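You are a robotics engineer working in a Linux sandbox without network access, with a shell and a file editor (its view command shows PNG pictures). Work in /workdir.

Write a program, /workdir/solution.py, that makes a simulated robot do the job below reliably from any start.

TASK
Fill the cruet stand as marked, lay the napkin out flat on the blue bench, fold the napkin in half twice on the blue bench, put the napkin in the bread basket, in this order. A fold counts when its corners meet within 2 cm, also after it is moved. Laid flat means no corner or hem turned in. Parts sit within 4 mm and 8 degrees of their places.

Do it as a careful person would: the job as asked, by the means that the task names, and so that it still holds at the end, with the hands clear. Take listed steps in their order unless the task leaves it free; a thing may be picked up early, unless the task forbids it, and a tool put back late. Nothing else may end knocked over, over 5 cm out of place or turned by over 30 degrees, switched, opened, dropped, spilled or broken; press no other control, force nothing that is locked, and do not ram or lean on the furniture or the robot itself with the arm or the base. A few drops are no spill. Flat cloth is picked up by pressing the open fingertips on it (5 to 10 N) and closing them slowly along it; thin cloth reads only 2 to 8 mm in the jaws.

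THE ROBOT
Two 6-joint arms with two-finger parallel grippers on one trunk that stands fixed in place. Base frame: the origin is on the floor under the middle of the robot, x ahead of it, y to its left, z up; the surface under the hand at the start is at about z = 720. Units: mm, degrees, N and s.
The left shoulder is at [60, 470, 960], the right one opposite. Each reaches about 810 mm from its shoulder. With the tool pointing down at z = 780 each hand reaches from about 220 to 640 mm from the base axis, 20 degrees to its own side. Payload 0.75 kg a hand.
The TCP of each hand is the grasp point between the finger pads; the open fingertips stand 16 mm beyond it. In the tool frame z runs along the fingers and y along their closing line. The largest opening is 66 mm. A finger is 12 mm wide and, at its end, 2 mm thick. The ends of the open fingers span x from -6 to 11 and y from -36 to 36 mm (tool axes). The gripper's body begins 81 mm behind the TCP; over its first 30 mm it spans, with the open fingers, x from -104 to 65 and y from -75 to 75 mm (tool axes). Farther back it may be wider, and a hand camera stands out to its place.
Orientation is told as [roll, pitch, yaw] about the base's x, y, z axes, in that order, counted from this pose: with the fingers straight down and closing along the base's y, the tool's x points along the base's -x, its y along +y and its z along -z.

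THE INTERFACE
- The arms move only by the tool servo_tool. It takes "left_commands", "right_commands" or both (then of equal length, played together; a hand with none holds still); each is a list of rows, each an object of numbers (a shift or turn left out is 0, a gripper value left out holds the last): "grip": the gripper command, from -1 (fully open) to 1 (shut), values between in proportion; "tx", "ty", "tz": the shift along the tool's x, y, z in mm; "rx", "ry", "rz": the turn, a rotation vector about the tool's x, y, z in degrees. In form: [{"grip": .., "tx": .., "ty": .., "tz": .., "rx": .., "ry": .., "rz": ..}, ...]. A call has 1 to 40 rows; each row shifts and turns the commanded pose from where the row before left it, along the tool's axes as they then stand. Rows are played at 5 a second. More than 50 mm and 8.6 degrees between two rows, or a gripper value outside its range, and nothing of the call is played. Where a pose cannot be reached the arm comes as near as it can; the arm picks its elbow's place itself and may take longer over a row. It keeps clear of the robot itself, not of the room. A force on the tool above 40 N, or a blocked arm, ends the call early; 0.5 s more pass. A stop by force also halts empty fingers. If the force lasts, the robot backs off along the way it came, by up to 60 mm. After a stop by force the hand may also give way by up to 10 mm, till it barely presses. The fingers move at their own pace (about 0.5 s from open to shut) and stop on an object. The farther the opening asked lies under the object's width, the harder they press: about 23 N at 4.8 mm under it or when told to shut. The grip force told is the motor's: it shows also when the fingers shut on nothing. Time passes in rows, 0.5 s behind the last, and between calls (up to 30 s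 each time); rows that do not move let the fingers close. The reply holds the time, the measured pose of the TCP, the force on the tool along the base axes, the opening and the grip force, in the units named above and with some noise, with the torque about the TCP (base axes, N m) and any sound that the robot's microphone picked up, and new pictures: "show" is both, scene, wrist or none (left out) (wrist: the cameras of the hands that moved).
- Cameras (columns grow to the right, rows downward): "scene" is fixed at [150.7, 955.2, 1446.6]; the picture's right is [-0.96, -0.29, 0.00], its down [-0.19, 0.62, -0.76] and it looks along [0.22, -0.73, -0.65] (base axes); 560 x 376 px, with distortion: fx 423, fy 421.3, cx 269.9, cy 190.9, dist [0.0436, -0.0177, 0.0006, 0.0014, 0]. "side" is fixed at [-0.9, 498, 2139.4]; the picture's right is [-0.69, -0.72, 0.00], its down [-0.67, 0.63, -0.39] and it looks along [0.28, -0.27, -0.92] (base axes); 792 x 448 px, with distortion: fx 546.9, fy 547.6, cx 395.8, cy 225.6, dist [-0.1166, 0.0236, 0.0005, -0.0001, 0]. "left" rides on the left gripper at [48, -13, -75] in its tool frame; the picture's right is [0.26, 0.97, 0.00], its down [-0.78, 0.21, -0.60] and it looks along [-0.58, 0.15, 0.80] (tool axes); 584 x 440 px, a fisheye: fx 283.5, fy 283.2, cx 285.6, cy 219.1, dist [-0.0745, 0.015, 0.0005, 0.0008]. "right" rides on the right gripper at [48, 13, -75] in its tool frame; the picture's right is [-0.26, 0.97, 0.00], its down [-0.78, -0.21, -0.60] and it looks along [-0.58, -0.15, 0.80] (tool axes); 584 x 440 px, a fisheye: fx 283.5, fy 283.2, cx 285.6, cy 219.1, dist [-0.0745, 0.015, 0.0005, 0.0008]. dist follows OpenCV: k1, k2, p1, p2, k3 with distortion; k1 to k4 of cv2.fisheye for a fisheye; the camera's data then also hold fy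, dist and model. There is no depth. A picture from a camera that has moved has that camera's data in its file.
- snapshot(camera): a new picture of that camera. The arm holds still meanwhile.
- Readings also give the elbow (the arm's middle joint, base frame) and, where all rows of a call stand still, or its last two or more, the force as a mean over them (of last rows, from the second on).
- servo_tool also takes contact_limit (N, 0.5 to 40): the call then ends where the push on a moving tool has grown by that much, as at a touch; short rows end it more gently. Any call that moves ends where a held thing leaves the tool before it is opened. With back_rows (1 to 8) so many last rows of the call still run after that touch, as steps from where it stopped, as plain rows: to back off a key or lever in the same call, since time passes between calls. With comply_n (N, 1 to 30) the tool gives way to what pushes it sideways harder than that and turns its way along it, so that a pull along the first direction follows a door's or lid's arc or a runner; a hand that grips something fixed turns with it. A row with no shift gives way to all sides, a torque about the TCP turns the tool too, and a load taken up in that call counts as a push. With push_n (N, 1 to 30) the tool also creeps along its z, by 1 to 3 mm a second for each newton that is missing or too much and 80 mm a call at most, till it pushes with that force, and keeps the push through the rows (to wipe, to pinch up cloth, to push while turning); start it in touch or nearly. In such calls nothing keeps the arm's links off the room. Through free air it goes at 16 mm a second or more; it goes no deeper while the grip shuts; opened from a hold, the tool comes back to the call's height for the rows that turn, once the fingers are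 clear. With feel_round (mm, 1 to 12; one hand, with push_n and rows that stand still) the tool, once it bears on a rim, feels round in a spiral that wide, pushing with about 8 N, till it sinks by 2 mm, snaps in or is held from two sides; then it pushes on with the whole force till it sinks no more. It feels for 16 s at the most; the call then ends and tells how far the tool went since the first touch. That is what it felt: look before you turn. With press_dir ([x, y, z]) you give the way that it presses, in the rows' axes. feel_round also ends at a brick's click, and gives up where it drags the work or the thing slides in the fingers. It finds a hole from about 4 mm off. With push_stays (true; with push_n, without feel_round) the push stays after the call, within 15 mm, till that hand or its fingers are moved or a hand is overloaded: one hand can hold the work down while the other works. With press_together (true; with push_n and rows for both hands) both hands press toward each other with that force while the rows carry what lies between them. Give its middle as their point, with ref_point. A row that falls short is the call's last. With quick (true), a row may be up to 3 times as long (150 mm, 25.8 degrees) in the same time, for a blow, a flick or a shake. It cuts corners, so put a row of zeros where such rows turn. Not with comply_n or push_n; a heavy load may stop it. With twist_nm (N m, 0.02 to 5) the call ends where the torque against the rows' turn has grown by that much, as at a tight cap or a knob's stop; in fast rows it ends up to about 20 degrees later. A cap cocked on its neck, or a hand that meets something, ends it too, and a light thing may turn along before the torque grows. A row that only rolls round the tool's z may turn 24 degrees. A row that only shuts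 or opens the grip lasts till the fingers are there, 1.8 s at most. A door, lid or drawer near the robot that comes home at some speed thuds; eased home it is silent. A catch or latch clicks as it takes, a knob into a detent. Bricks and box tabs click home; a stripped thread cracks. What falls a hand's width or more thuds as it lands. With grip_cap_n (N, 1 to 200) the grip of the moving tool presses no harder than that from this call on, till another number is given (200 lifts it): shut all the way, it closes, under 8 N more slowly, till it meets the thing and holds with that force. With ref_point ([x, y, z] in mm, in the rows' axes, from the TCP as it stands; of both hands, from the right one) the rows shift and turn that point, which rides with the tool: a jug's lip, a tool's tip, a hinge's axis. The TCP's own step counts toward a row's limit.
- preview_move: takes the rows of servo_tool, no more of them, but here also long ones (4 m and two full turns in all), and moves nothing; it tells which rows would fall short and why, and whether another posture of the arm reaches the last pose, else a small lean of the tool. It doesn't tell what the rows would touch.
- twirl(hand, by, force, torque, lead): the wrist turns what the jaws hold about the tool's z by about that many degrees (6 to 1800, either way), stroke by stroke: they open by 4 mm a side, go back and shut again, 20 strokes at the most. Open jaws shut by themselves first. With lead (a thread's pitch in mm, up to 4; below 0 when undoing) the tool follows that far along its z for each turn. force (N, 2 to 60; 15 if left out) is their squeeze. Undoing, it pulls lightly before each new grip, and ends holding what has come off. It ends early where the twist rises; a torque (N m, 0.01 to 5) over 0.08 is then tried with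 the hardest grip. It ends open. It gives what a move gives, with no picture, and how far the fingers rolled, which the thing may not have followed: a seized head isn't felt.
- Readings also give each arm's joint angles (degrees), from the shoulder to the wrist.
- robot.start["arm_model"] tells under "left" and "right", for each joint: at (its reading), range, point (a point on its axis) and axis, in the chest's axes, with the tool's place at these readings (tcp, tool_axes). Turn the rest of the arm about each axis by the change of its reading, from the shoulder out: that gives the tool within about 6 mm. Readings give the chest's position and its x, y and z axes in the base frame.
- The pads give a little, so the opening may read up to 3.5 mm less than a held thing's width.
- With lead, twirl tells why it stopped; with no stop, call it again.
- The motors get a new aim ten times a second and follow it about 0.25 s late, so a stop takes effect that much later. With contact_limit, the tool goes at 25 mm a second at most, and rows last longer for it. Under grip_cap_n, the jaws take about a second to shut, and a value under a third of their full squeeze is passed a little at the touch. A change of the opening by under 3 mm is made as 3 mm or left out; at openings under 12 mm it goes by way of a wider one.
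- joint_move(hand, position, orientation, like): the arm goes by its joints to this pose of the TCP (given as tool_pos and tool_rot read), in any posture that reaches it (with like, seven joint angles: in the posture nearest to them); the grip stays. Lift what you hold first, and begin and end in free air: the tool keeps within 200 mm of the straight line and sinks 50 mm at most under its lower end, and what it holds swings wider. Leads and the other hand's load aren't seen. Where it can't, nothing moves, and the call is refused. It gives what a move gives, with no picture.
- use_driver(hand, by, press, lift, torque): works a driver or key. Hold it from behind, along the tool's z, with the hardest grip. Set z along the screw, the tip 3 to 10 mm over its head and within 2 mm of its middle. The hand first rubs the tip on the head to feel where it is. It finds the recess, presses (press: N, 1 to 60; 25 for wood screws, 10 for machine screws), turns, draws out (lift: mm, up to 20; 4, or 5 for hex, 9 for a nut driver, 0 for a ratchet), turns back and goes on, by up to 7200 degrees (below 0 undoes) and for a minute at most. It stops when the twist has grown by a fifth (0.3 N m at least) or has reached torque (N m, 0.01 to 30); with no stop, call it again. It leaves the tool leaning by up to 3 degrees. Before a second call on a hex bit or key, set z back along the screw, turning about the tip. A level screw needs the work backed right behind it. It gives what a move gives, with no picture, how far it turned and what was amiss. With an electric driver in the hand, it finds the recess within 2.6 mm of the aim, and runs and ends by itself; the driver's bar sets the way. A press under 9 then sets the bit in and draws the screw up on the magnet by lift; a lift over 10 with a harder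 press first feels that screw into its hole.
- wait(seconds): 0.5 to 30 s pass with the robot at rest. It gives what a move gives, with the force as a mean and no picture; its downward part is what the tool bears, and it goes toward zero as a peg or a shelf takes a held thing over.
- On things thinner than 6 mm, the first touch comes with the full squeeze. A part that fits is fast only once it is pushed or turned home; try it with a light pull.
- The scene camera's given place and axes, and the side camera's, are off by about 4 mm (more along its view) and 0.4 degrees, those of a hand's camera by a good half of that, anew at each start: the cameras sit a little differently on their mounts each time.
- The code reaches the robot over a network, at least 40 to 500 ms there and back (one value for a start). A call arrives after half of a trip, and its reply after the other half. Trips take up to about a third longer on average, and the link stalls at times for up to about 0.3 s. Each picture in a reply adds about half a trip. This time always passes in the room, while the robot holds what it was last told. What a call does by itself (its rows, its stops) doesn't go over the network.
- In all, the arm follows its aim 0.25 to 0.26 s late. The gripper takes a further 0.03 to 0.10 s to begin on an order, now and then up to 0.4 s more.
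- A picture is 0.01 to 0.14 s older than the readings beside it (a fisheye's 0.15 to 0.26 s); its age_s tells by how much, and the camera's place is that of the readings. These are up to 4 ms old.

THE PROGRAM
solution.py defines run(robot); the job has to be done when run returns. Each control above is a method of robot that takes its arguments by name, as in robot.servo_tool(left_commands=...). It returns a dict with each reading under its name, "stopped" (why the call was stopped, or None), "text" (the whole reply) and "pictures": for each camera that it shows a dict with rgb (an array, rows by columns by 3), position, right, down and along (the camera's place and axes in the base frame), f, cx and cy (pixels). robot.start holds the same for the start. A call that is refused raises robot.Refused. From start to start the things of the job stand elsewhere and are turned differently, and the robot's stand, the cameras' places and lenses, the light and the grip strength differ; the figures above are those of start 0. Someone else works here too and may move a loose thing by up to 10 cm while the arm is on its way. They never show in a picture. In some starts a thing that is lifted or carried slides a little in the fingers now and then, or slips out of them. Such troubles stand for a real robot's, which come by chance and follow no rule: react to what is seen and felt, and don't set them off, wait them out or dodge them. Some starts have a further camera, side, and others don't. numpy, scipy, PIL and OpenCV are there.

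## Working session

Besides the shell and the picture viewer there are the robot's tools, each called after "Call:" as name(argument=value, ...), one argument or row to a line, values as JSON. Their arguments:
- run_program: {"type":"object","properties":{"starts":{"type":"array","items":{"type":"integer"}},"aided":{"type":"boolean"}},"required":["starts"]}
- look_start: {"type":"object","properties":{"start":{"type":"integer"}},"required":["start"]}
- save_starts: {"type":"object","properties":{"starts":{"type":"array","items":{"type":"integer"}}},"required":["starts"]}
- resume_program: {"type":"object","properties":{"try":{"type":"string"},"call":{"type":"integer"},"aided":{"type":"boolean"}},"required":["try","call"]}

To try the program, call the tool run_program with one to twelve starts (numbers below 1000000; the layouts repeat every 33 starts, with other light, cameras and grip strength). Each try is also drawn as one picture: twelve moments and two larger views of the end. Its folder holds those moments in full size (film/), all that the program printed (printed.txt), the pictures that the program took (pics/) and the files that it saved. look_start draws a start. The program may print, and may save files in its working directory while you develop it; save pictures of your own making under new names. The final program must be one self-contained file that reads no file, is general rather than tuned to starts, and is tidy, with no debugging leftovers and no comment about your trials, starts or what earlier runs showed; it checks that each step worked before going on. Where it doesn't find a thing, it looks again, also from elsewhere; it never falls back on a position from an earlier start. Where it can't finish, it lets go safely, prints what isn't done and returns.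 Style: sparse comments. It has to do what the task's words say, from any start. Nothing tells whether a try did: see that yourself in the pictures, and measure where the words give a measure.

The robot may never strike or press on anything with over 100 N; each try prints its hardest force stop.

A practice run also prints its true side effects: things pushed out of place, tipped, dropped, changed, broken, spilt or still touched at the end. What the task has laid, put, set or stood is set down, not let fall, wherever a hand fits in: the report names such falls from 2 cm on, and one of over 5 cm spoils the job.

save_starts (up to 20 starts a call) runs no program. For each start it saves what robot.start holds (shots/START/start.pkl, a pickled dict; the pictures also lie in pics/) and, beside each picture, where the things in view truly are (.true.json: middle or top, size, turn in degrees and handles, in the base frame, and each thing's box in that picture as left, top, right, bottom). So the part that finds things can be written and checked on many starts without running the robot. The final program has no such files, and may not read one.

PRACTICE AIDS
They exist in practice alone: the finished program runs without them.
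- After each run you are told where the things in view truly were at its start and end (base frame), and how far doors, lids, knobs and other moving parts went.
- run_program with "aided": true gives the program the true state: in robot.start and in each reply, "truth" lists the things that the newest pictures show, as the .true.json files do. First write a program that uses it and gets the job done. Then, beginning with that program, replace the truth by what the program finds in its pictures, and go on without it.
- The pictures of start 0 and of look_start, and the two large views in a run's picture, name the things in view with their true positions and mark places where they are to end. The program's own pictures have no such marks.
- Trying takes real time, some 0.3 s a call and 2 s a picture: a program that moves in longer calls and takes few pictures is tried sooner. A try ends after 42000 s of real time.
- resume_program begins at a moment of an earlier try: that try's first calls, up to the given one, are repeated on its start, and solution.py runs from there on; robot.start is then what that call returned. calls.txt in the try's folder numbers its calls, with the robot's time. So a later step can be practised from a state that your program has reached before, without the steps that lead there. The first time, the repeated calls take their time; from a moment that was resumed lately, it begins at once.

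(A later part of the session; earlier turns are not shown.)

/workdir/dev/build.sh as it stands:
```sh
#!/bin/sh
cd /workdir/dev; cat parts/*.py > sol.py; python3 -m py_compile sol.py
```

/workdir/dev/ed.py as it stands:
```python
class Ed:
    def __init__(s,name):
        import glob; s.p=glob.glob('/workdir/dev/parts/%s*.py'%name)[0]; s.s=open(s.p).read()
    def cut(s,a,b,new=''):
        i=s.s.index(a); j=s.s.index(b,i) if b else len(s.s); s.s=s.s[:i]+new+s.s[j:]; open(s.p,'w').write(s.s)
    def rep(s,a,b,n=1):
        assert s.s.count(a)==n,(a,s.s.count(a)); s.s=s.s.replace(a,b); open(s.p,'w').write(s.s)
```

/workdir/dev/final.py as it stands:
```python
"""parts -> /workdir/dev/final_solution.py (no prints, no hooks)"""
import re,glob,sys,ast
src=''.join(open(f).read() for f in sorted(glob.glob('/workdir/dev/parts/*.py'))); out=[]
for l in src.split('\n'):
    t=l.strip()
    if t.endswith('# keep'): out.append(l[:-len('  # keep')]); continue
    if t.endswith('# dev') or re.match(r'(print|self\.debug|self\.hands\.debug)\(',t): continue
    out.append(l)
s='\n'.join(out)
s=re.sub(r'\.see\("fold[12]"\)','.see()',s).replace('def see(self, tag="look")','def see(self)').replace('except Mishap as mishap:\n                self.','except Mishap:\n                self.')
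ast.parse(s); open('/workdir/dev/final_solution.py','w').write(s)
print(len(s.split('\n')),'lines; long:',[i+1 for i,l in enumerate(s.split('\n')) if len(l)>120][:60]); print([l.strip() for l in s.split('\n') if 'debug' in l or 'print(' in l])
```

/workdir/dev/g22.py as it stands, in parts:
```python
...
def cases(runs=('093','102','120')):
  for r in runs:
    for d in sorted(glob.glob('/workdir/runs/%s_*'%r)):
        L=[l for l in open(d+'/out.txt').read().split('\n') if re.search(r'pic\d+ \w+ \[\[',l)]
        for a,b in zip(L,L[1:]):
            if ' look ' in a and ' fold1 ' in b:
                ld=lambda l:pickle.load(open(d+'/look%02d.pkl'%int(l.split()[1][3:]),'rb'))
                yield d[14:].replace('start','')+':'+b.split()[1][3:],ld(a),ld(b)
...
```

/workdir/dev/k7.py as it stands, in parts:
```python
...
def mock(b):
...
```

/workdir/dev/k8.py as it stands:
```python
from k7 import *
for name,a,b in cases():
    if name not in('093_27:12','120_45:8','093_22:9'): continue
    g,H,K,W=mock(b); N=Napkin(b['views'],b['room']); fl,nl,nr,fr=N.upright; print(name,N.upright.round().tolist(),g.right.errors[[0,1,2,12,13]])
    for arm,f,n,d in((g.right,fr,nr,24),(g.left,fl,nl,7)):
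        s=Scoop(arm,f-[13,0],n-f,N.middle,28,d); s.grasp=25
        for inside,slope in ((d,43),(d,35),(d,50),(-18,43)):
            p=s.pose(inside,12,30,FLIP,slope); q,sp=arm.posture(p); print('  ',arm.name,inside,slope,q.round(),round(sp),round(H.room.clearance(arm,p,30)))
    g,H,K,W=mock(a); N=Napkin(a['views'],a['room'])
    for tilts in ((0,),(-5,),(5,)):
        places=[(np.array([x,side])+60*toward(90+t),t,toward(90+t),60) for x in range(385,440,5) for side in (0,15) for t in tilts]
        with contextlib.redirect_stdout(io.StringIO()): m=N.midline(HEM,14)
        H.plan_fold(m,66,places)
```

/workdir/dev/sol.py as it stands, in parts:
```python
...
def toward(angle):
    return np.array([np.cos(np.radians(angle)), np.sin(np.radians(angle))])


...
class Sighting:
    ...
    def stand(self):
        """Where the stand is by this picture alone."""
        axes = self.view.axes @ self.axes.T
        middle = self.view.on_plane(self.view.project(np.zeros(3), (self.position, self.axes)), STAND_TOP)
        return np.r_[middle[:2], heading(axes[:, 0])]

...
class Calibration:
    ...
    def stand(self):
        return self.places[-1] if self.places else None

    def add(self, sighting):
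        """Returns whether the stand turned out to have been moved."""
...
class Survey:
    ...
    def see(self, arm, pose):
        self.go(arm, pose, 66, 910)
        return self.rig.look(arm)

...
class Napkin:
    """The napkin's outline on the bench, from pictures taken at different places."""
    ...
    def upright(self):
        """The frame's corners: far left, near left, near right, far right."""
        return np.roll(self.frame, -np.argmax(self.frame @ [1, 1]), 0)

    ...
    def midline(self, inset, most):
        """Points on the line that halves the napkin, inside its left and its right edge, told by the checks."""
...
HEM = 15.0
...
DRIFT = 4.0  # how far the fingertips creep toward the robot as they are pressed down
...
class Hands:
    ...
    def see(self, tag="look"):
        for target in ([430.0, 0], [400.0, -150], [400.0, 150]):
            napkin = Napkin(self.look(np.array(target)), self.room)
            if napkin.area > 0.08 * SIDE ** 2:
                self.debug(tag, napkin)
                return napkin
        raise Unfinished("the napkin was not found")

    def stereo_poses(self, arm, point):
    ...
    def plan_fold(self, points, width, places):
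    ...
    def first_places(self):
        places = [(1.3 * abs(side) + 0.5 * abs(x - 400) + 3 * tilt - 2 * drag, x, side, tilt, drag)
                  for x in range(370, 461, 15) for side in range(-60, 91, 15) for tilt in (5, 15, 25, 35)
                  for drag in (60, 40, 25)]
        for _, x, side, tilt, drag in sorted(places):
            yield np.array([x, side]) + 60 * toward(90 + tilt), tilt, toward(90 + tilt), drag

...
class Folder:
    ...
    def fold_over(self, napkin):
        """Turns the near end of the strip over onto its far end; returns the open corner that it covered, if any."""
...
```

```bash
cd /workdir/dev; time python3 k8.py 2>&1 | tail -50; time python3 k7.py 2>&1 | tail -20
```

```text
093_22:9 [[580.0, 88.0], [245.0, 62.0], [252.0, -97.0], [596.0, -66.0]] [-0.9  0.  -0.2  0.6 -1.9]
   right 24 43 [ 30.  69.  44.  49.  57. 165.] 1 24
   right 24 35 [ 28.  70.  47.  60.  58. 155.] 0 9
   right 24 50 [ 32.  70.  40.  39.  59. 175.] 0 35
   right -18 43 [ 26.  65.  54.  51.  57. 158.] 5 24
   left 7 43 [ 28.  58.  68.  64.  43. 155.] 12 24
   left 7 35 [ 26.  59.  71.  77.  46. 142.] 11 9
   left 7 50 [ 30.  58.  64.  51.  44. 168.] 7 35
   left -18 43 [ 26.  56.  73.  66.  44. 151.] 14 24
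fold (array([405.,  60.]), 0, array([0., 1.]), 60) [(-90, 0), (90, 0)]
fold (array([405.2,  59.8]), -5, array([0.1, 1. ]), 60) [(-90, 0), (90, 0)]
fold (array([409.8,  59.8]), 5, array([-0.1,  1. ]), 60) [(-90, 0), (90, 0)]
093_27:12 [[590.0, 104.0], [255.0, 74.0], [269.0, -77.0], [606.0, -53.0]] [-2.4  0.1 -0.2  2.1 -2.5]
   right 24 43 [ 32.  74.  35.  44.  57. 171.] -4 24
   right 24 35 [ 30.  74.  40.  56.  56. 160.] -4 9
   right 24 50 [ 34.  76.  27.  33.  61. 181.] -6 35
   right -18 43 [ 29.  68.  48.  47.  56. 162.] 2 24
   left 7 43 [ 26.  58.  67.  61.  47. 156.] 12 24
   left 7 35 [ 24.  60.  70.  74.  49. 143.] 10 9
   left 7 50 [ 28.  58.  63.  48.  47. 168.] 7 35
   left -18 43 [ 24.  56.  72.  62.  47. 151.] 14 24
fold (array([420.,  75.]), 0, array([0., 1.]), 60) [(-85, 0), (95, 0)]
fold (array([420.2,  74.8]), -5, array([0.1, 1. ]), 60) [(95, 0), (95, 0)]
fold (array([419.8,  74.8]), 5, array([-0.1,  1. ]), 60) [(95, 0), (95, 0)]
120_45:8 [[571.0, 114.0], [237.0, 86.0], [253.0, -79.0], [593.0, -54.0]] [-0.2 -0.2 -0.1  0.1 -1.8]
   right 24 43 [ 31.  70.  43.  51.  55. 163.] 0 24
   right 24 35 [ 29.  71.  46.  63.  55. 153.] -1 9
   right 24 50 [ 32.  71.  37.  40.  58. 173.] -1 35
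   right -18 43 [ 27.  65.  53.  54.  55. 156.] 5 24
   left 7 43 [ 26.  55.  76.  66.  42. 149.] 15 24
   left 7 35 [ 24.  56.  78.  79.  46. 136.] 14 9
   left 7 50 [ 28.  54.  73.  53.  41. 162.] 13 35
   left -18 43 [ 23.  53.  80.  67.  43. 144.] 17 24
fold (array([405.,  60.]), 0, array([0., 1.]), 60) [(91, 0), (91, 0)]
fold (array([405.2,  59.8]), -5, array([0.1, 1. ]), 60) [(-89, 0), (91, 0)]
fold (array([404.8,  59.8]), 5, array([-0.1,  1. ]), 60) [(91, 0), (91, 0)]
093_19:8 714 [253. 591.] {'go': [21, 34, 59], 'take_end': [30, 5, 59], 'take_hems': [24, 5, -2], '<lambda>': [23, 30, 36], 'work_jaws': [22, 30, 0], 'slide_in': [28, 2, -2], 'unload': [23, 28, -1], 'clamp': [28, -6, 65], 'take_crease': [36, 12, 79], 'tauten': [31, 6, 93], 'fold_over': [2, 13, 117], 'let_go': [0, 14, 108], 'withdraw': [18, 65, 174]}
093_19:8 714 [253. 591.] {'give_back': [30, 4, 58], 'withdraw': [42, 43, 101]}
093_22:9 762 [252. 596.] {'go': [19, 34, 61], 'take_end': [29, 5, 59], 'take_hems': [23, 0, -2], '<lambda>': [22, 30, 36], 'work_jaws': [22, 30, 0], 'slide_in': [28, 2, -2], 'unload': [22, 28, -1], 'clamp': [27, -6, 65], 'take_crease': [35, 14, 79], 'tauten': [30, 6, 96], 'fold_over': [-2, 26, 117], 'let_go': [-4, 14, 108], 'withdraw': [12, 95, 168]}
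093_22:9 762 [252. 596.] {'give_back': [29, 4, 58], 'withdraw': [41, 38, 101]}
093_27:12 666 [269. 606.] {'go': [15, 29, 57], 'take_end': [26, 5, 59], 'take_hems': [24, 5, -2], '<lambda>': [23, 30, 36], 'work_jaws': [22, 30, 0], 'slide_in': [26, 2, -2], 'unload': [23, 28, -1], 'clamp': [26, -6, 65], 'take_crease': [36, 23, 78], 'tauten': [30, 6, 90], 'fold_over': [-8, 15, 114], 'let_go': [-10, 14, 104], 'withdraw': [9, 82, 170]}
093_27:12 666 [269. 606.] {'give_back': [28, 4, 58], 'withdraw': [41, 42, 100]}
120_36:30 768 [259. 589.] {'go': [21, 34, 59], 'take_end': [30, 5, 59], 'take_hems': [25, 5, -2], '<lambda>': [24, 30, 36], 'work_jaws': [23, 30, 0], 'slide_in': [28, 2, -2], 'unload': [23, 28, -1], 'clamp': [28, -6, 65], 'take_crease': [36, 15, 79], 'tauten': [31, 6, 102], 'fold_over': [1, 16, 126], 'let_go': [-1, 14, 116], 'withdraw': [13, 88, 180]}
120_36:30 768 [259. 589.] {'give_back': [30, 4, 58], 'withdraw': [42, 44, 101]}
120_45:8 712 [253. 593.] {'go': [18, 34, 57], 'take_end': [28, 5, 59], 'take_hems': [25, 5, -2], '<lambda>': [24, 30, 36], 'work_jaws': [23, 30, 0], 'slide_in': [27, 2, -2], 'unload': [24, 28, -1], 'clamp': [27, -6, 65], 'take_crease': [37, 6, 79], 'tauten': [30, 6, 104], 'fold_over': [-3, 11, 128], 'let_go': [-5, 14, 118], 'withdraw': [15, 67, 182]}
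120_45:8 712 [253. 593.] {'give_back': [29, 4, 58], 'withdraw': [42, 41, 101]}
real	0m20.682s
user	0m20.687s
sys	0m0.235s

real	0m8.911s
user	0m8.920s
sys	0m0.239s
```

```bash
cd /workdir/dev; sed -n 1,110p parts/30_room.py; cat > k9.py <<'E'
from k7 import *
class Fake: pass
seen=set()
for name,a,b in cases():
    key=round(b['room'].ledge[0]/25)
    if key in seen or '25:5' in name: continue
    seen.add(key)
    for x,side,t in ((405,0,0),(410,0,-3),(420,15,0),(420,15,-5)):
        g,H,K,W=mock(b); K.has_all=lambda s:True
        end=np.array([x,side])+60*toward(90+t); cr=end+25*toward(90+t); u=toward(t)*166; w=toward(90+t)*163
        N=Fake(); N.upright=np.array([cr+u,cr-u,cr-u-w,cr+u-w]); N.middle=N.upright.mean(0)
        with contextlib.redirect_stdout(io.StringIO()):
            for k in (2,3):
                for p in H.stereo_poses(g.right,N.upright[k]): H.survey.see(g.right,p)
            K.fold_over(N)
        print(name,round(b['room'].ledge[0]),round(b['room'].front),(x,side,t),N.upright[:,0].round(),{k:v.round().astype(int).tolist() for k,v in W.items() if k in('go','take_end','take_hems','take_crease','tauten','fold_over','let_go')})
E
python3 k9.py
```

```text
# ---------------------------------------------------------------- clearance

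TIP = 16.0
TOUCH_Z = BENCH_Z + 3
DECK_EDGE, DECK_TOP = 181.0, 838.0
PEDESTAL_RADIUS, PEDESTAL_TOP = 105.0, 920.0
BASKET_HALF, BASKET_FLOOR, BASKET_RIM = 125.0, BENCH_Z + 6, BENCH_Z + 30


def box_surface(x, y, z, step):
    axes = [np.linspace(a, b, int(abs(b - a) / step) + 2) for a, b in (x, y, z)]
    points = np.stack(np.meshgrid(*axes, indexing="ij"), -1)
    inner = np.zeros(points.shape[:3], bool)
    inner[1:-1, 1:-1, 1:-1] = True
    return points[~inner]


@functools.lru_cache(None)
def hand_shape(side, width):
    """Points on the gripper in the tool frame."""
    parts = [box_surface((-28, 25), (-75, 75), (-97, -72), 14),
             box_surface((25, 65), (-26 * side, 0), (-92, -68), 14),
             box_surface((-117, -40), (-28, 28), (-137, -93), 16),
             box_surface((-40, 25), (-25, 25), (-225, -97), 20)]
    for sign, z in itertools.product((1, -1), np.linspace(-72, TIP, 12)):
        low, high, thick = (np.interp(z, (-72, -50, -25, 0, TIP), values)
                            for values in ((-28, -24, -17, -8, -6), (28, 28, 20, 13, 11), (24, 22, 15, 8, 3)))
        parts.append([[x, sign * (width / 2 + y), z] for x in np.linspace(low, high, 4) for y in (0, thick)])
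    return np.vstack(parts)


def hand_points(arm, pose, width):
    return hand_shape(arm.side, int(width)) @ tool_axes(pose[3:]).T + pose[:3]


def link_points(arm, pose):
    """Points along the middles of the forearm and the upper arm."""
    q = arm.posture(pose)[0] + arm.errors[:6]
    elbow = arm.shoulder + arm.upper * (about_z(-arm.side * q[0]) @ about_y(q[1] + arm.crank))[:, 2]
    wrist = pose[:3] - arm.hand * tool_axes(pose[3:])[:, 2]
    return np.vstack([np.linspace(wrist, elbow, 12), np.linspace(elbow, arm.shoulder, 8)[1:5]])


def outside(*depths):
    """The distance from a solid, given how far a point lies beyond each of its perpendicular bounds."""
    return (np.sqrt(sum(np.maximum(depth, 0) ** 2 for depth in depths))
            + np.minimum(functools.reduce(np.maximum, depths), 0))


def from_post(points, xy, radius, top):
    return outside(norm(points[..., :2] - xy[:2]) - radius, points[..., 2] - top)


def from_block(points, place, half, top):
    local = np.abs((points[..., :2] - place[:2]) @ about_z(place[2])[:2, :2]) - half
    return outside(local[..., 0], local[..., 1], points[..., 2] - top)


def from_deck(points):
    return outside(points[..., 0] - DECK_EDGE, points[..., 2] - DECK_TOP, DECK_TOP - 52 - points[..., 2])


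def from_stand(points, stand):
    local = (points - on_stand(stand, np.r_[HANDLE, 0])) @ about_z(stand[2])
    ring = outside(np.abs(local[..., 0]) - 3, norm(local[..., 1:] - [0, HANDLE_TOP - 21 - STAND_TOP]) - 22)
    return np.minimum.reduce([from_block(points, stand, STAND_HALF, STAND_TOP), ring,
                              from_post(points, on_stand(stand, np.r_[HANDLE, 0]), 4, HANDLE_TOP - 20)])


class Room:
    """What is known to stand on and around the bench."""

    def __init__(self, calibration):
        self.calibration = calibration
        self.ledge, self.basket, self.seated = None, None, []
        self.loose, self.lying = {}, {}  # the feet of the cruets on the bench, and the axes of those that lie

    @property
    def stand(self):
        return self.calibration.stand

    def seat(self, cruet, stand=None):
        return at_height(on_stand(self.stand if stand is None else stand, cruet.well), WELL_FLOOR)

    def feet(self, stand=None):
        return {**self.loose, **{cruet: self.seat(cruet, stand) for cruet in self.seated}}

    def forget(self, cruet):
        self.lying.pop(cruet, None)
        return self.loose.pop(cruet, None)

    def hidden(self, view, margin=6, but=None, stand=None):
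        """Where a picture shows fingers or cruets."""
        mask = blind(view, margin)
        for cruet, foot in self.feet(stand).items():
            for points in cruet.rings(foot, self.lying.get(cruet, UP), 2) if cruet is not but else ():
                points[:, 2] = np.maximum(points[:, 2], STAND_TOP if cruet in self.seated else 0)
                paint_hull(mask, view, points)
        return mask

    def in_basket(self, points, margin=0):
        return from_block(at_height(points, 0), self.basket, BASKET_HALF, 2000).max() < -margin

    @property
    def front(self):
        return max(self.ledge[0] - 540, DECK_EDGE)

    def before_ledge(self, points):
093_19:8 714 181 (405, 0, 0) [571. 239. 239. 571.] {'go': [13, 34, 56], 'take_end': [26, 5, 59], 'take_hems': [26, 5, -2], 'take_crease': [36, 14, 79], 'tauten': [31, 6, 101], 'fold_over': [9, 12, 125], 'let_go': [7, 14, 115]}
093_19:8 714 181 (410, 0, -3) [580. 249. 240. 572.] {'go': [14, 34, 54], 'take_end': [26, 5, 59], 'take_hems': [26, 5, -2], 'take_crease': [36, 18, 79], 'tauten': [31, 6, 101], 'fold_over': [8, 8, 125], 'let_go': [8, 14, 115]}
093_19:8 714 181 (420, 15, 0) [586. 254. 254. 586.] {'go': [21, 34, 53], 'take_end': [29, 5, 59], 'take_hems': [26, 5, -2], 'take_crease': [36, 14, 79], 'tauten': [31, 6, 101], 'fold_over': [4, -3, 125], 'let_go': [2, 14, 115]}
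093_19:8 714 181 (420, 15, -5) [593. 262. 248. 579.] {'go': [10, 34, 49], 'take_end': [23, 5, 59], 'take_hems': [27, 5, -2], 'take_crease': [36, 7, 79], 'tauten': [31, 6, 101], 'fold_over': [5, 14, 125], 'let_go': [4, 14, 115]}
093_22:9 762 222 (405, 0, 0) [571. 239. 239. 571.] {'go': [11, 34, 56], 'take_end': [26, 5, 59], 'take_hems': [25, 5, -2], 'take_crease': [36, 14, 79], 'tauten': [31, 6, 101], 'fold_over': [8, 28, 125], 'let_go': [6, 14, 115]}
093_22:9 762 222 (410, 0, -3) [580. 249. 240. 572.] {'go': [14, 34, 54], 'take_end': [25, 5, 59], 'take_hems': [25, 5, -2], 'take_crease': [35, 25, 79], 'tauten': [30, 6, 101], 'fold_over': [7, 28, 125], 'let_go': [7, 14, 115]}
093_22:9 762 222 (420, 15, 0) [586. 254. 254. 586.] {'go': [21, 34, 53], 'take_end': [29, 5, 59], 'take_hems': [26, 5, -2], 'take_crease': [36, 25, 79], 'tauten': [30, 6, 101], 'fold_over': [3, 28, 125], 'let_go': [2, 14, 115]}
093_22:9 762 222 (420, 15, -5) [593. 262. 248. 579.] {'go': [9, 34, 49], 'take_end': [23, 5, 59], 'take_hems': [26, 5, -2], 'take_crease': [35, 25, 79], 'tauten': [30, 6, 101], 'fold_over': [4, 28, 125], 'let_go': [4, 14, 115]}
093_27:12 666 181 (405, 0, 0) [571. 239. 239. 571.] {'go': [12, 34, 56], 'take_end': [26, -4, 59], 'take_hems': [25, -5, -2], 'take_crease': [36, 14, 79], 'tauten': [31, 1, 101], 'fold_over': [9, 9, 125], 'let_go': [7, 14, 115]}
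093_27:12 666 181 (410, 0, -3) [580. 249. 240. 572.] {'go': [14, 34, 54], 'take_end': [26, -5, 59], 'take_hems': [25, -6, -2], 'take_crease': [36, 15, 79], 'tauten': [31, 0, 101], 'fold_over': [7, 16, 125], 'let_go': [7, 14, 115]}
093_27:12 666 181 (420, 15, 0) [586. 254. 254. 586.] {'go': [21, 34, 53], 'take_end': [29, 5, 59], 'take_hems': [26, 5, -2], 'take_crease': [36, 9, 79], 'tauten': [30, 6, 101], 'fold_over': [4, 17, 125], 'let_go': [2, 14, 115]}
093_27:12 666 181 (420, 15, -5) [593. 262. 248. 579.] {'go': [10, 34, 49], 'take_end': [23, 1, 59], 'take_hems': [26, 1, -2], 'take_crease': [35, 1, 79], 'tauten': [31, 5, 101], 'fold_over': [4, 14, 125], 'let_go': [4, 14, 115]}
120_36:30 768 228 (405, 0, 0) [571. 239. 239. 571.] {'go': [13, 34, 56], 'take_end': [27, 5, 59], 'take_hems': [26, 5, -2], 'take_crease': [36, 14, 79], 'tauten': [31, 6, 101], 'fold_over': [9, 17, 125], 'let_go': [7, 14, 115]}
120_36:30 768 228 (410, 0, -3) [580. 249. 240. 572.] {'go': [15, 34, 54], 'take_end': [26, 5, 59], 'take_hems': [26, 5, -2], 'take_crease': [36, 25, 79], 'tauten': [31, 6, 101], 'fold_over': [9, 10, 125], 'let_go': [8, 14, 115]}
120_36:30 768 228 (420, 15, 0) [586. 254. 254. 586.] {'go': [21, 34, 53], 'take_end': [29, 5, 59], 'take_hems': [27, 5, -2], 'take_crease': [36, 25, 79], 'tauten': [31, 6, 101], 'fold_over': [4, 18, 125], 'let_go': [2, 14, 115]}
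120_36:30 768 228 (420, 15, -5) [593. 262. 248. 579.] {'go': [10, 34, 49], 'take_end': [24, 5, 59], 'take_hems': [27, 5, -2], 'take_crease': [36, 25, 79], 'tauten': [31, 6, 101], 'fold_over': [5, 17, 125], 'let_go': [5, 14, 115]}
120_45:8 712 181 (405, 0, 0) [571. 239. 239. 571.] {'go': [12, 34, 56], 'take_end': [26, 5, 59], 'take_hems': [25, 5, -2], 'take_crease': [36, 14, 79], 'tauten': [31, 6, 101], 'fold_over': [8, 16, 125], 'let_go': [6, 14, 115]}
120_45:8 712 181 (410, 0, -3) [580. 249. 240. 572.] {'go': [13, 34, 54], 'take_end': [25, 5, 59], 'take_hems': [25, 5, -2], 'take_crease': [35, 16, 79], 'tauten': [31, 6, 101], 'fold_over': [8, 17, 125], 'let_go': [7, 14, 115]}
120_45:8 712 181 (420, 15, 0) [586. 254. 254. 586.] {'go': [20, 34, 53], 'take_end': [29, 5, 59], 'take_hems': [26, 5, -2], 'take_crease': [36, 12, 79], 'tauten': [30, 6, 101], 'fold_over': [3, 14, 125], 'let_go': [1, 14, 115]}
120_45:8 712 181 (420, 15, -5) [593. 262. 248. 579.] {'go': [9, 34, 49], 'take_end': [22, 5, 59], 'take_hems': [26, 5, -2], 'take_crease': [35, 5, 79], 'tauten': [30, 6, 101], 'fold_over': [4, 15, 125], 'let_go': [4, 14, 115]}
```

```bash
cd /workdir/dev; python3 - <<'E'
from ed import Ed
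e=Ed('70')
e.rep("""        places = [(1.3 * abs(side) + 0.5 * abs(x - 400) + 3 * tilt - 2 * drag, x, side, tilt, drag)
                  for x in range(370, 461, 15) for side in range(-60, 91, 15) for tilt in (5, 15, 25, 35)
                  for drag in (60, 40, 25)]""","""        places = [(abs(side) + 2 * abs(x - 410) + 5 * abs(tilt) - 2 * drag, x, side, tilt, drag)
                  for x in range(400, 451, 5) for side in range(-45, 76, 15) for tilt in (0, -4, 5, 15)
                  for drag in (60, 40, 25)]""")
E
sed -i 's/\\.see\\("fold\[12\]"\\)/\\.see\\("(fold[12]|turned)"\\)/' final.py; grep -n 'see' final.py; ./build.sh
cat > k10.py <<'E'
from k7 import *
import time
for name,a,b in cases():
    g,H,K,W=mock(a); N=Napkin(a['views'],a['room']); t=time.time()
    with contextlib.redirect_stdout(io.StringIO()): m=N.midline(HEM,14)
    print(name,round(a['room'].ledge[0]),a['room'].basket.round(),a['room'].stand.round(),end=' ')
    p=H.plan_fold(m+[DRIFT,0],66,H.first_places()); print('      ',p is not None,round(time.time()-t,1))
E
python3 k10.py
```

```text
10:s=re.sub(r'\.see\("(fold[12]|turned)"\)','.see()',s).replace('def see(self, tag="look")','def see(self)').replace('except Mishap as mishap:\n                self.','except Mishap:\n                self.')
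093_19:8 714 [ 356. -375.    0.] [349. 347. -80.] fold (array([410.,  60.]), 0, array([0., 1.]), 60) [(-94, 0), (86, 0)]
       True 0.5
093_19:24 714 [ 356. -375.    0.] [349. 347. -80.] fold (array([410.,  60.]), 0, array([0., 1.]), 60) [(-86, 0), (94, 0)]
       True 0.5
093_22:9 762 [ 405. -377.    0.] [320. 459. -77.] fold (array([410.,  60.]), 0, array([0., 1.]), 60) [(-90, 0), (90, 0)]
       True 0.5
093_27:12 666 [ 303. -376.    0.] [310. 343. -77.] fold (array([420.,  75.]), 0, array([0., 1.]), 60) [(-85, 0), (95, 0)]
       True 4.7
102_24:19 670 [ 390. -376.    0.] [318. 429. -79.] fold (array([410.,  60.]), 0, array([0., 1.]), 60) [(-87, 0), (93, 0)]
       True 0.5
102_25:5 666 [ 389. -372.    0.] [307. 342. -97.] fold (array([410.,  60.]), 0, array([0., 1.]), 60) [(-91, 0), (89, 0)]
       True 0.5
102_25:7 666 [ 389. -372.    0.] [307. 342. -97.] fold (array([410.,  60.]), 0, array([0., 1.]), 60) [(-91, 0), (89, 0)]
       True 0.5
102_25:38 666 [ 389. -372.    0.] [307. 342. -97.] fold (array([410.,  60.]), 0, array([0., 1.]), 60) [(-93, 0), (87, 0)]
       True 0.5
102_29:13 716 [ 391. -372.    0.] [310. 388. -92.] fold (array([410.,  60.]), 0, array([0., 1.]), 60) [(85, 0), (85, 0)]
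       True 0.6
102_29:46 716 [ 391. -374.    0.] [310. 388. -92.] fold (array([410.,  60.]), 0, array([0., 1.]), 60) [(89, 0), (89, 0)]
       True 0.5
102_31:7 716 [ 385. -374.    0.] [316. 373. -89.] fold (array([410.,  60.]), 0, array([0., 1.]), 60) [(-90, 0), (90, 0)]
       True 0.5
102_31:46 716 [ 385. -374.    0.] [316. 373. -89.] fold (array([410.,  60.]), 0, array([0., 1.]), 60) [(-91, 0), (89, 0)]
       True 0.5
102_32:5 718 [ 389. -377.    0.] [325. 353. -64.] fold (array([410.,  60.]), 0, array([0., 1.]), 60) [(90, 0), (90, 0)]
       True 0.5
120_34:7 718 [ 385. -373.    2.] [329. 340. -81.] fold (array([410.,  60.]), 0, array([0., 1.]), 60) [(-85, 0), (95, 0)]
       True 0.5
120_34:27 718 [ 385. -373.    2.] [329. 340. -81.] fold (array([410.,  60.]), 0, array([0., 1.]), 60) [(-95, 0), (85, 0)]
       True 0.5
120_34:61 718 [ 385. -373.    0.] [329. 340. -81.] fold (array([410.,  60.]), 0, array([0., 1.]), 60) [(-89, 0), (91, 0)]
       True 0.5
120_36:30 768 [ 403. -374.    0.] [349. 405. -90.] fold (array([410.,  60.]), 0, array([0., 1.]), 60) [(90, 0), (90, 0)]
       True 0.6
120_36:56 768 [ 403. -374.    0.] [349. 405. -90.] fold (array([410.,  60.]), 0, array([0., 1.]), 60) [(91, 0), (91, 0)]
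       True 0.6
120_37:45 668 [ 387. -376.    0.] [305. 365. -86.] fold (array([410.,  60.]), 0, array([0., 1.]), 60) [(-90, 0), (90, 0)]
       True 0.5
120_37:70 668 [ 387. -376.    0.] [305. 365. -86.] fold (array([410.,  60.]), 0, array([0., 1.]), 60) [(87, 0), (87, 0)]
       True 0.6
120_40:8 716 [ 385. -375.    0.] [323. 345. -78.] fold (array([410.,  60.]), 0, array([0., 1.]), 60) [(91, 0), (91, 0)]
       True 0.6
120_40:39 716 [ 385. -375.    0.] [323. 345. -78.] fold (array([410.,  60.]), 0, array([0., 1.]), 60) [(89, 0), (89, 0)]
       True 0.5
120_43:22 718 [ 391. -373.    2.] [324. 412. -69.] fold (array([410.,  60.]), 0, array([0., 1.]), 60) [(-91, 0), (89, 0)]
       True 0.5
120_43:47 718 [ 391. -375.    0.] [324. 412. -69.] fold (array([410.,  60.]), 0, array([0., 1.]), 60) [(-95, 0), (85, 0)]
       True 0.5
120_45:8 712 [ 397. -373.    0.] [318. 348. -75.] fold (array([405.,  60.]), 0, array([0., 1.]), 60) [(91, 0), (91, 0)]
       True 0.8
120_45:32 712 [ 397. -373.    0.] [318. 348. -75.] fold (array([405.,  60.]), 0, array([0., 1.]), 60) [(92, 0), (92, 0)]
       True 0.8
120_45:72 712 [ 397. -373.    0.] [318. 348. -75.] fold (array([405.,  60.]), 0, array([0., 1.]), 60) [(86, 0), (86, 0)]
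       True 0.7
```

```bash
cd /workdir/dev; cp -r parts parts_135
```

```text
(no output)
```

Call:
run_program(
  starts=[35,38,41,44,46,60],
  aided=true,
)

```text
start 35: the program ran to its end; ended at 1460 s after 949 calls; force stops 0; side effects: cs basket was pushed out of place; picture: runs/135_start35/film.png
truly, at the start (base frame, mm): cruet stand middle [279.0, 424.0, 798.0], turned -88.0 degrees; oil flask middle [492.0, 441.0, 783.0], turned 48.0 degrees; vinegar flask middle [570.0, 541.0, 783.0], turned -44.0 degrees; salt shaker middle [412.0, 608.0, 752.0], turned -17.0 degrees; pepper shaker middle [629.0, 200.0, 752.0], turned -75.0 degrees; toothpick pot middle [655.0, 443.0, 753.0], turned -65.0 degrees; napkin middle [372.0, 159.0, 741.0], its own corners [[322.0, 189.0, 721.0], [347.0, 66.0, 722.0], [412.0, 224.0, 750.0], [400.0, 276.0, 721.0]], 19% lying open; blue bench top [440.0, 110.0, 720.0], turned -90.0 degrees; bread basket top [355.0, -210.0, 726.0], turned -90.0 degrees; bread basket middle [355.0, -210.0, 735.0], turned -90.0 degrees
truly, at the end (base frame, mm): cruet stand middle [306.0, 423.0, 798.0], turned -88.0 degrees; oil flask middle [331.0, 466.0, 791.0], turned 1.0 degrees; vinegar flask middle [336.0, 380.0, 791.0], turned 0.0 degrees; salt shaker middle [268.0, 478.0, 760.0], turned -85.0 degrees; pepper shaker middle [271.0, 366.0, 760.0], turned -25.0 degrees; toothpick pot middle [269.0, 421.0, 761.0], turned -35.0 degrees; napkin middle [433.0, -83.0, 729.0], its own corners [[318.0, 85.0, 721.0], [469.0, -118.0, 721.0], [602.0, -222.0, 721.0], [460.0, 3.0, 721.0]], 46% lying open; blue bench top [440.0, 110.0, 720.0], turned -90.0 degrees; bread basket top [386.0, -372.0, 726.0], turned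 -90.0 degrees; bread basket middle [386.0, -372.0, 735.0], turned -90.0 degrees

start 38: the program ran to its end; ended at 1482 s after 1027 calls; force stops 0; side effects: none; picture: runs/135_start38/film.png
truly, at the start (base frame, mm): cruet stand middle [336.0, 167.0, 798.0], turned -84.0 degrees; oil flask middle [653.0, 196.0, 783.0], turned -176.0 degrees; vinegar flask middle [507.0, 387.0, 783.0], turned 73.0 degrees; salt shaker middle [462.0, 141.0, 752.0], turned -18.0 degrees; pepper shaker middle [565.0, 266.0, 752.0], turned 106.0 degrees; toothpick pot middle [641.0, 96.0, 753.0], turned -138.0 degrees; napkin middle [445.0, -140.0, 739.0], its own corners [[396.0, -147.0, 728.0], [445.0, -239.0, 722.0], [448.0, -74.0, 751.0], [417.0, -22.0, 721.0]], 18% lying open; blue bench top [490.0, -90.0, 720.0], turned -90.0 degrees; bread basket top [405.0, -410.0, 726.0], turned -90.0 degrees; bread basket middle [405.0, -410.0, 735.0], turned -90.0 degrees
truly, at the end (base frame, mm): cruet stand middle [333.0, 338.0, 798.0], turned -83.0 degrees; oil flask middle [357.0, 384.0, 791.0], turned 147.0 degrees; vinegar flask middle [366.0, 298.0, 791.0], turned 135.0 degrees; salt shaker middle [292.0, 390.0, 760.0], turned 15.0 degrees; pepper shaker middle [303.0, 279.0, 760.0], turned 122.0 degrees; toothpick pot middle [297.0, 333.0, 761.0], turned -117.0 degrees; napkin middle [554.0, 43.0, 727.0], its own corners [[553.0, 204.0, 721.0], [498.0, 78.0, 724.0], [580.0, -174.0, 748.0], [421.0, 28.0, 735.0]], 38% lying open; blue bench top [490.0, -90.0, 720.0], turned -90.0 degrees; bread basket top [405.0, -410.0, 726.0], turned -90.0 degrees

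start 41: the program ran to its end; ended at 1679 s after 1254 calls; force stops 0; side effects: none; picture: runs/135_start41/film.png
truly, at the start (base frame, mm): cruet stand middle [321.0, 403.0, 798.0], turned -84.0 degrees; oil flask middle [387.0, 566.0, 783.0], turned 9.0 degrees; vinegar flask middle [448.0, 458.0, 783.0], turned -168.0 degrees; salt shaker middle [500.0, 372.0, 752.0], turned 114.0 degrees; pepper shaker middle [546.0, 271.0, 752.0], turned 164.0 degrees; toothpick pot middle [487.0, 537.0, 753.0], turned 34.0 degrees; napkin middle [419.0, 93.0, 740.0], its own corners [[357.0, 101.0, 721.0], [449.0, 6.0, 721.0], [428.0, 176.0, 748.0], [354.0, 200.0, 721.0]], 20% lying open; blue bench top [490.0, 110.0, 720.0], turned -90.0 degrees; bread basket top [405.0, -210.0, 726.0], turned -90.0 degrees; bread basket middle [405.0, -210.0, 735.0], turned -90.0 degrees
truly, at the end (base frame, mm): cruet stand middle [333.0, 337.0, 798.0], turned -84.0 degrees; oil flask middle [356.0, 384.0, 791.0], turned -33.0 degrees; vinegar flask middle [366.0, 298.0, 791.0], turned -75.0 degrees; salt shaker middle [291.0, 390.0, 760.0], turned 68.0 degrees; pepper shaker middle [302.0, 278.0, 760.0], turned -172.0 degrees; toothpick pot middle [296.0, 334.0, 761.0], turned 56.0 degrees; napkin middle [391.0, -205.0, 731.0], its own corners [[442.0, -116.0, 729.0], [461.0, -126.0, 733.0], [463.0, -116.0, 736.0], [450.0, -117.0, 727.0]], 25% lying open; blue bench top [490.0, 110.0, 720.0], turned -90.0 degrees; bread basket top [393.0, -217.0, 726.0], turned -88.0 degrees

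start 44: the program ran to its end; ended at 1477 s after 1056 calls; force stops 0; side effects: cs basket was pushed out of place; picture: runs/135_start44/film.png
truly, at the start (base frame, mm): cruet stand middle [263.0, 393.0, 798.0], turned -91.0 degrees; oil flask middle [389.0, 411.0, 783.0], turned 142.0 degrees; vinegar flask middle [496.0, 272.0, 783.0], turned 36.0 degrees; salt shaker middle [637.0, 253.0, 752.0], turned 88.0 degrees; pepper shaker middle [538.0, 450.0, 752.0], turned 63.0 degrees; toothpick pot middle [360.0, 226.0, 753.0], turned -112.0 degrees; napkin middle [397.0, 38.0, 740.0], its own corners [[338.0, 40.0, 727.0], [442.0, -43.0, 723.0], [403.0, 93.0, 762.0], [340.0, 157.0, 721.0]], 19% lying open; blue bench top [440.0, 60.0, 720.0], turned -90.0 degrees; bread basket top [355.0, -260.0, 726.0], turned -90.0 degrees; bread basket middle [355.0, -260.0, 735.0], turned -90.0 degrees
truly, at the end (base frame, mm): cruet stand middle [298.0, 394.0, 798.0], turned -91.0 degrees; oil flask middle [355.0, 408.0, 776.0], turned -156.0 degrees; vinegar flask middle [325.0, 352.0, 791.0], turned 109.0 degrees; salt shaker middle [263.0, 451.0, 760.0], turned 36.0 degrees; pepper shaker middle [260.0, 338.0, 760.0], turned 94.0 degrees; toothpick pot middle [263.0, 395.0, 761.0], turned -22.0 degrees; napkin middle [461.0, -89.0, 730.0], its own corners [[314.0, 21.0, 721.0], [504.0, -57.0, 721.0], [601.0, -263.0, 728.0], [447.0, -58.0, 721.0]], 44% lying open; blue bench top [440.0, 60.0, 720.0], turned -90.0 degrees; bread basket top [389.0, -369.0, 726.0], turned -90.0 degrees; bread basket middle [389.0, -369.0, 735.0], turned -90.0 degrees

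start 46: the program ran to its end; ended at 1517 s after 1073 calls; force stops 1, the hardest at 46 N; side effects: cs basket was pushed out of place; picture: runs/135_start46/film.png
truly, at the start (base frame, mm): cruet stand middle [234.0, 306.0, 798.0], turned -98.0 degrees; oil flask middle [539.0, 452.0, 783.0], turned 42.0 degrees; vinegar flask middle [414.0, 375.0, 783.0], turned 113.0 degrees; salt shaker middle [412.0, 523.0, 752.0], turned -50.0 degrees; pepper shaker middle [565.0, 165.0, 752.0], turned -130.0 degrees; toothpick pot middle [445.0, 262.0, 753.0], turned 147.0 degrees; napkin middle [377.0, 78.0, 740.0], its own corners [[325.0, 77.0, 730.0], [384.0, -19.0, 722.0], [369.0, 91.0, 768.0], [355.0, 195.0, 721.0]], 16% lying open; blue bench top [390.0, 60.0, 720.0], turned -90.0 degrees; bread basket top [305.0, -260.0, 726.0], turned -90.0 degrees; bread basket middle [305.0, -260.0, 735.0], turned -90.0 degrees; leaflet middle [764.0, 90.0, 903.0], turned -90.0 degrees
truly, at the end (base frame, mm): cruet stand middle [315.0, 344.0, 798.0], turned -99.0 degrees; oil flask middle [348.0, 383.0, 791.0], turned -22.0 degrees; vinegar flask middle [335.0, 299.0, 791.0], turned 107.0 degrees; salt shaker middle [287.0, 405.0, 760.0], turned -94.0 degrees; pepper shaker middle [270.0, 295.0, 760.0], turned -64.0 degrees; toothpick pot middle [278.0, 349.0, 761.0], turned -90.0 degrees; napkin middle [416.0, 8.0, 723.0], its own corners [[554.0, 181.0, 728.0], [362.0, 166.0, 728.0], [364.0, -168.0, 725.0], [544.0, -133.0, 721.0]], 75% lying open; blue bench top [390.0, 60.0, 720.0], turned -90.0 degrees; bread basket top [391.0, -373.0, 726.0], turned -89.0 degrees; bread basket middle [391.0, -373.0, 735.0], turned -89.0 degrees

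start 60: the program ran to its end; ended at 1605 s after 1155 calls; force stops 0; side effects: none; picture: runs/135_start60/film.png
truly, at the start (base frame, mm): cruet stand middle [307.0, 286.0, 798.0], turned -78.0 degrees; oil flask middle [570.0, 380.0, 783.0], turned -72.0 degrees; vinegar flask middle [462.0, 343.0, 783.0], turned -129.0 degrees; salt shaker middle [309.0, 455.0, 752.0], turned -59.0 degrees; pepper shaker middle [531.0, 202.0, 752.0], turned -9.0 degrees; toothpick pot middle [460.0, 206.0, 753.0], turned -160.0 degrees; napkin middle [415.0, 15.0, 739.0], its own corners [[348.0, 22.0, 725.0], [397.0, -86.0, 723.0], [497.0, 70.0, 743.0], [385.0, 121.0, 722.0]], 27% lying open; blue bench top [390.0, 10.0, 720.0], turned -90.0 degrees; bread basket top [305.0, -310.0, 726.0], turned -90.0 degrees; red tape gun middle [369.0, 1084.0, 749.0], turned 10.0 degrees; bread basket middle [305.0, -310.0, 735.0], turned -90.0 degrees
truly, at the end (base frame, mm): cruet stand middle [253.0, 325.0, 798.0], turned -77.0 degrees; oil flask middle [271.0, 374.0, 791.0], turned -110.0 degrees; vinegar flask middle [291.0, 290.0, 791.0], turned -54.0 degrees; salt shaker middle [205.0, 372.0, 760.0], turned -80.0 degrees; pepper shaker middle [230.0, 263.0, 760.0], turned 21.0 degrees; toothpick pot middle [218.0, 316.0, 761.0], turned -122.0 degrees; napkin middle [299.0, -299.0, 730.0], its own corners [[375.0, -204.0, 727.0], [374.0, -224.0, 733.0], [370.0, -218.0, 727.0], [374.0, -228.0, 727.0]], 26% lying open; blue bench top [390.0, 10.0, 720.0], turned -90.0 degrees; bread basket top [307.0, -314.0, 726.0], turned -91.0 degrees; bread basket middle [307.0, -314.0, 735.0], turned -91.0 degrees
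```

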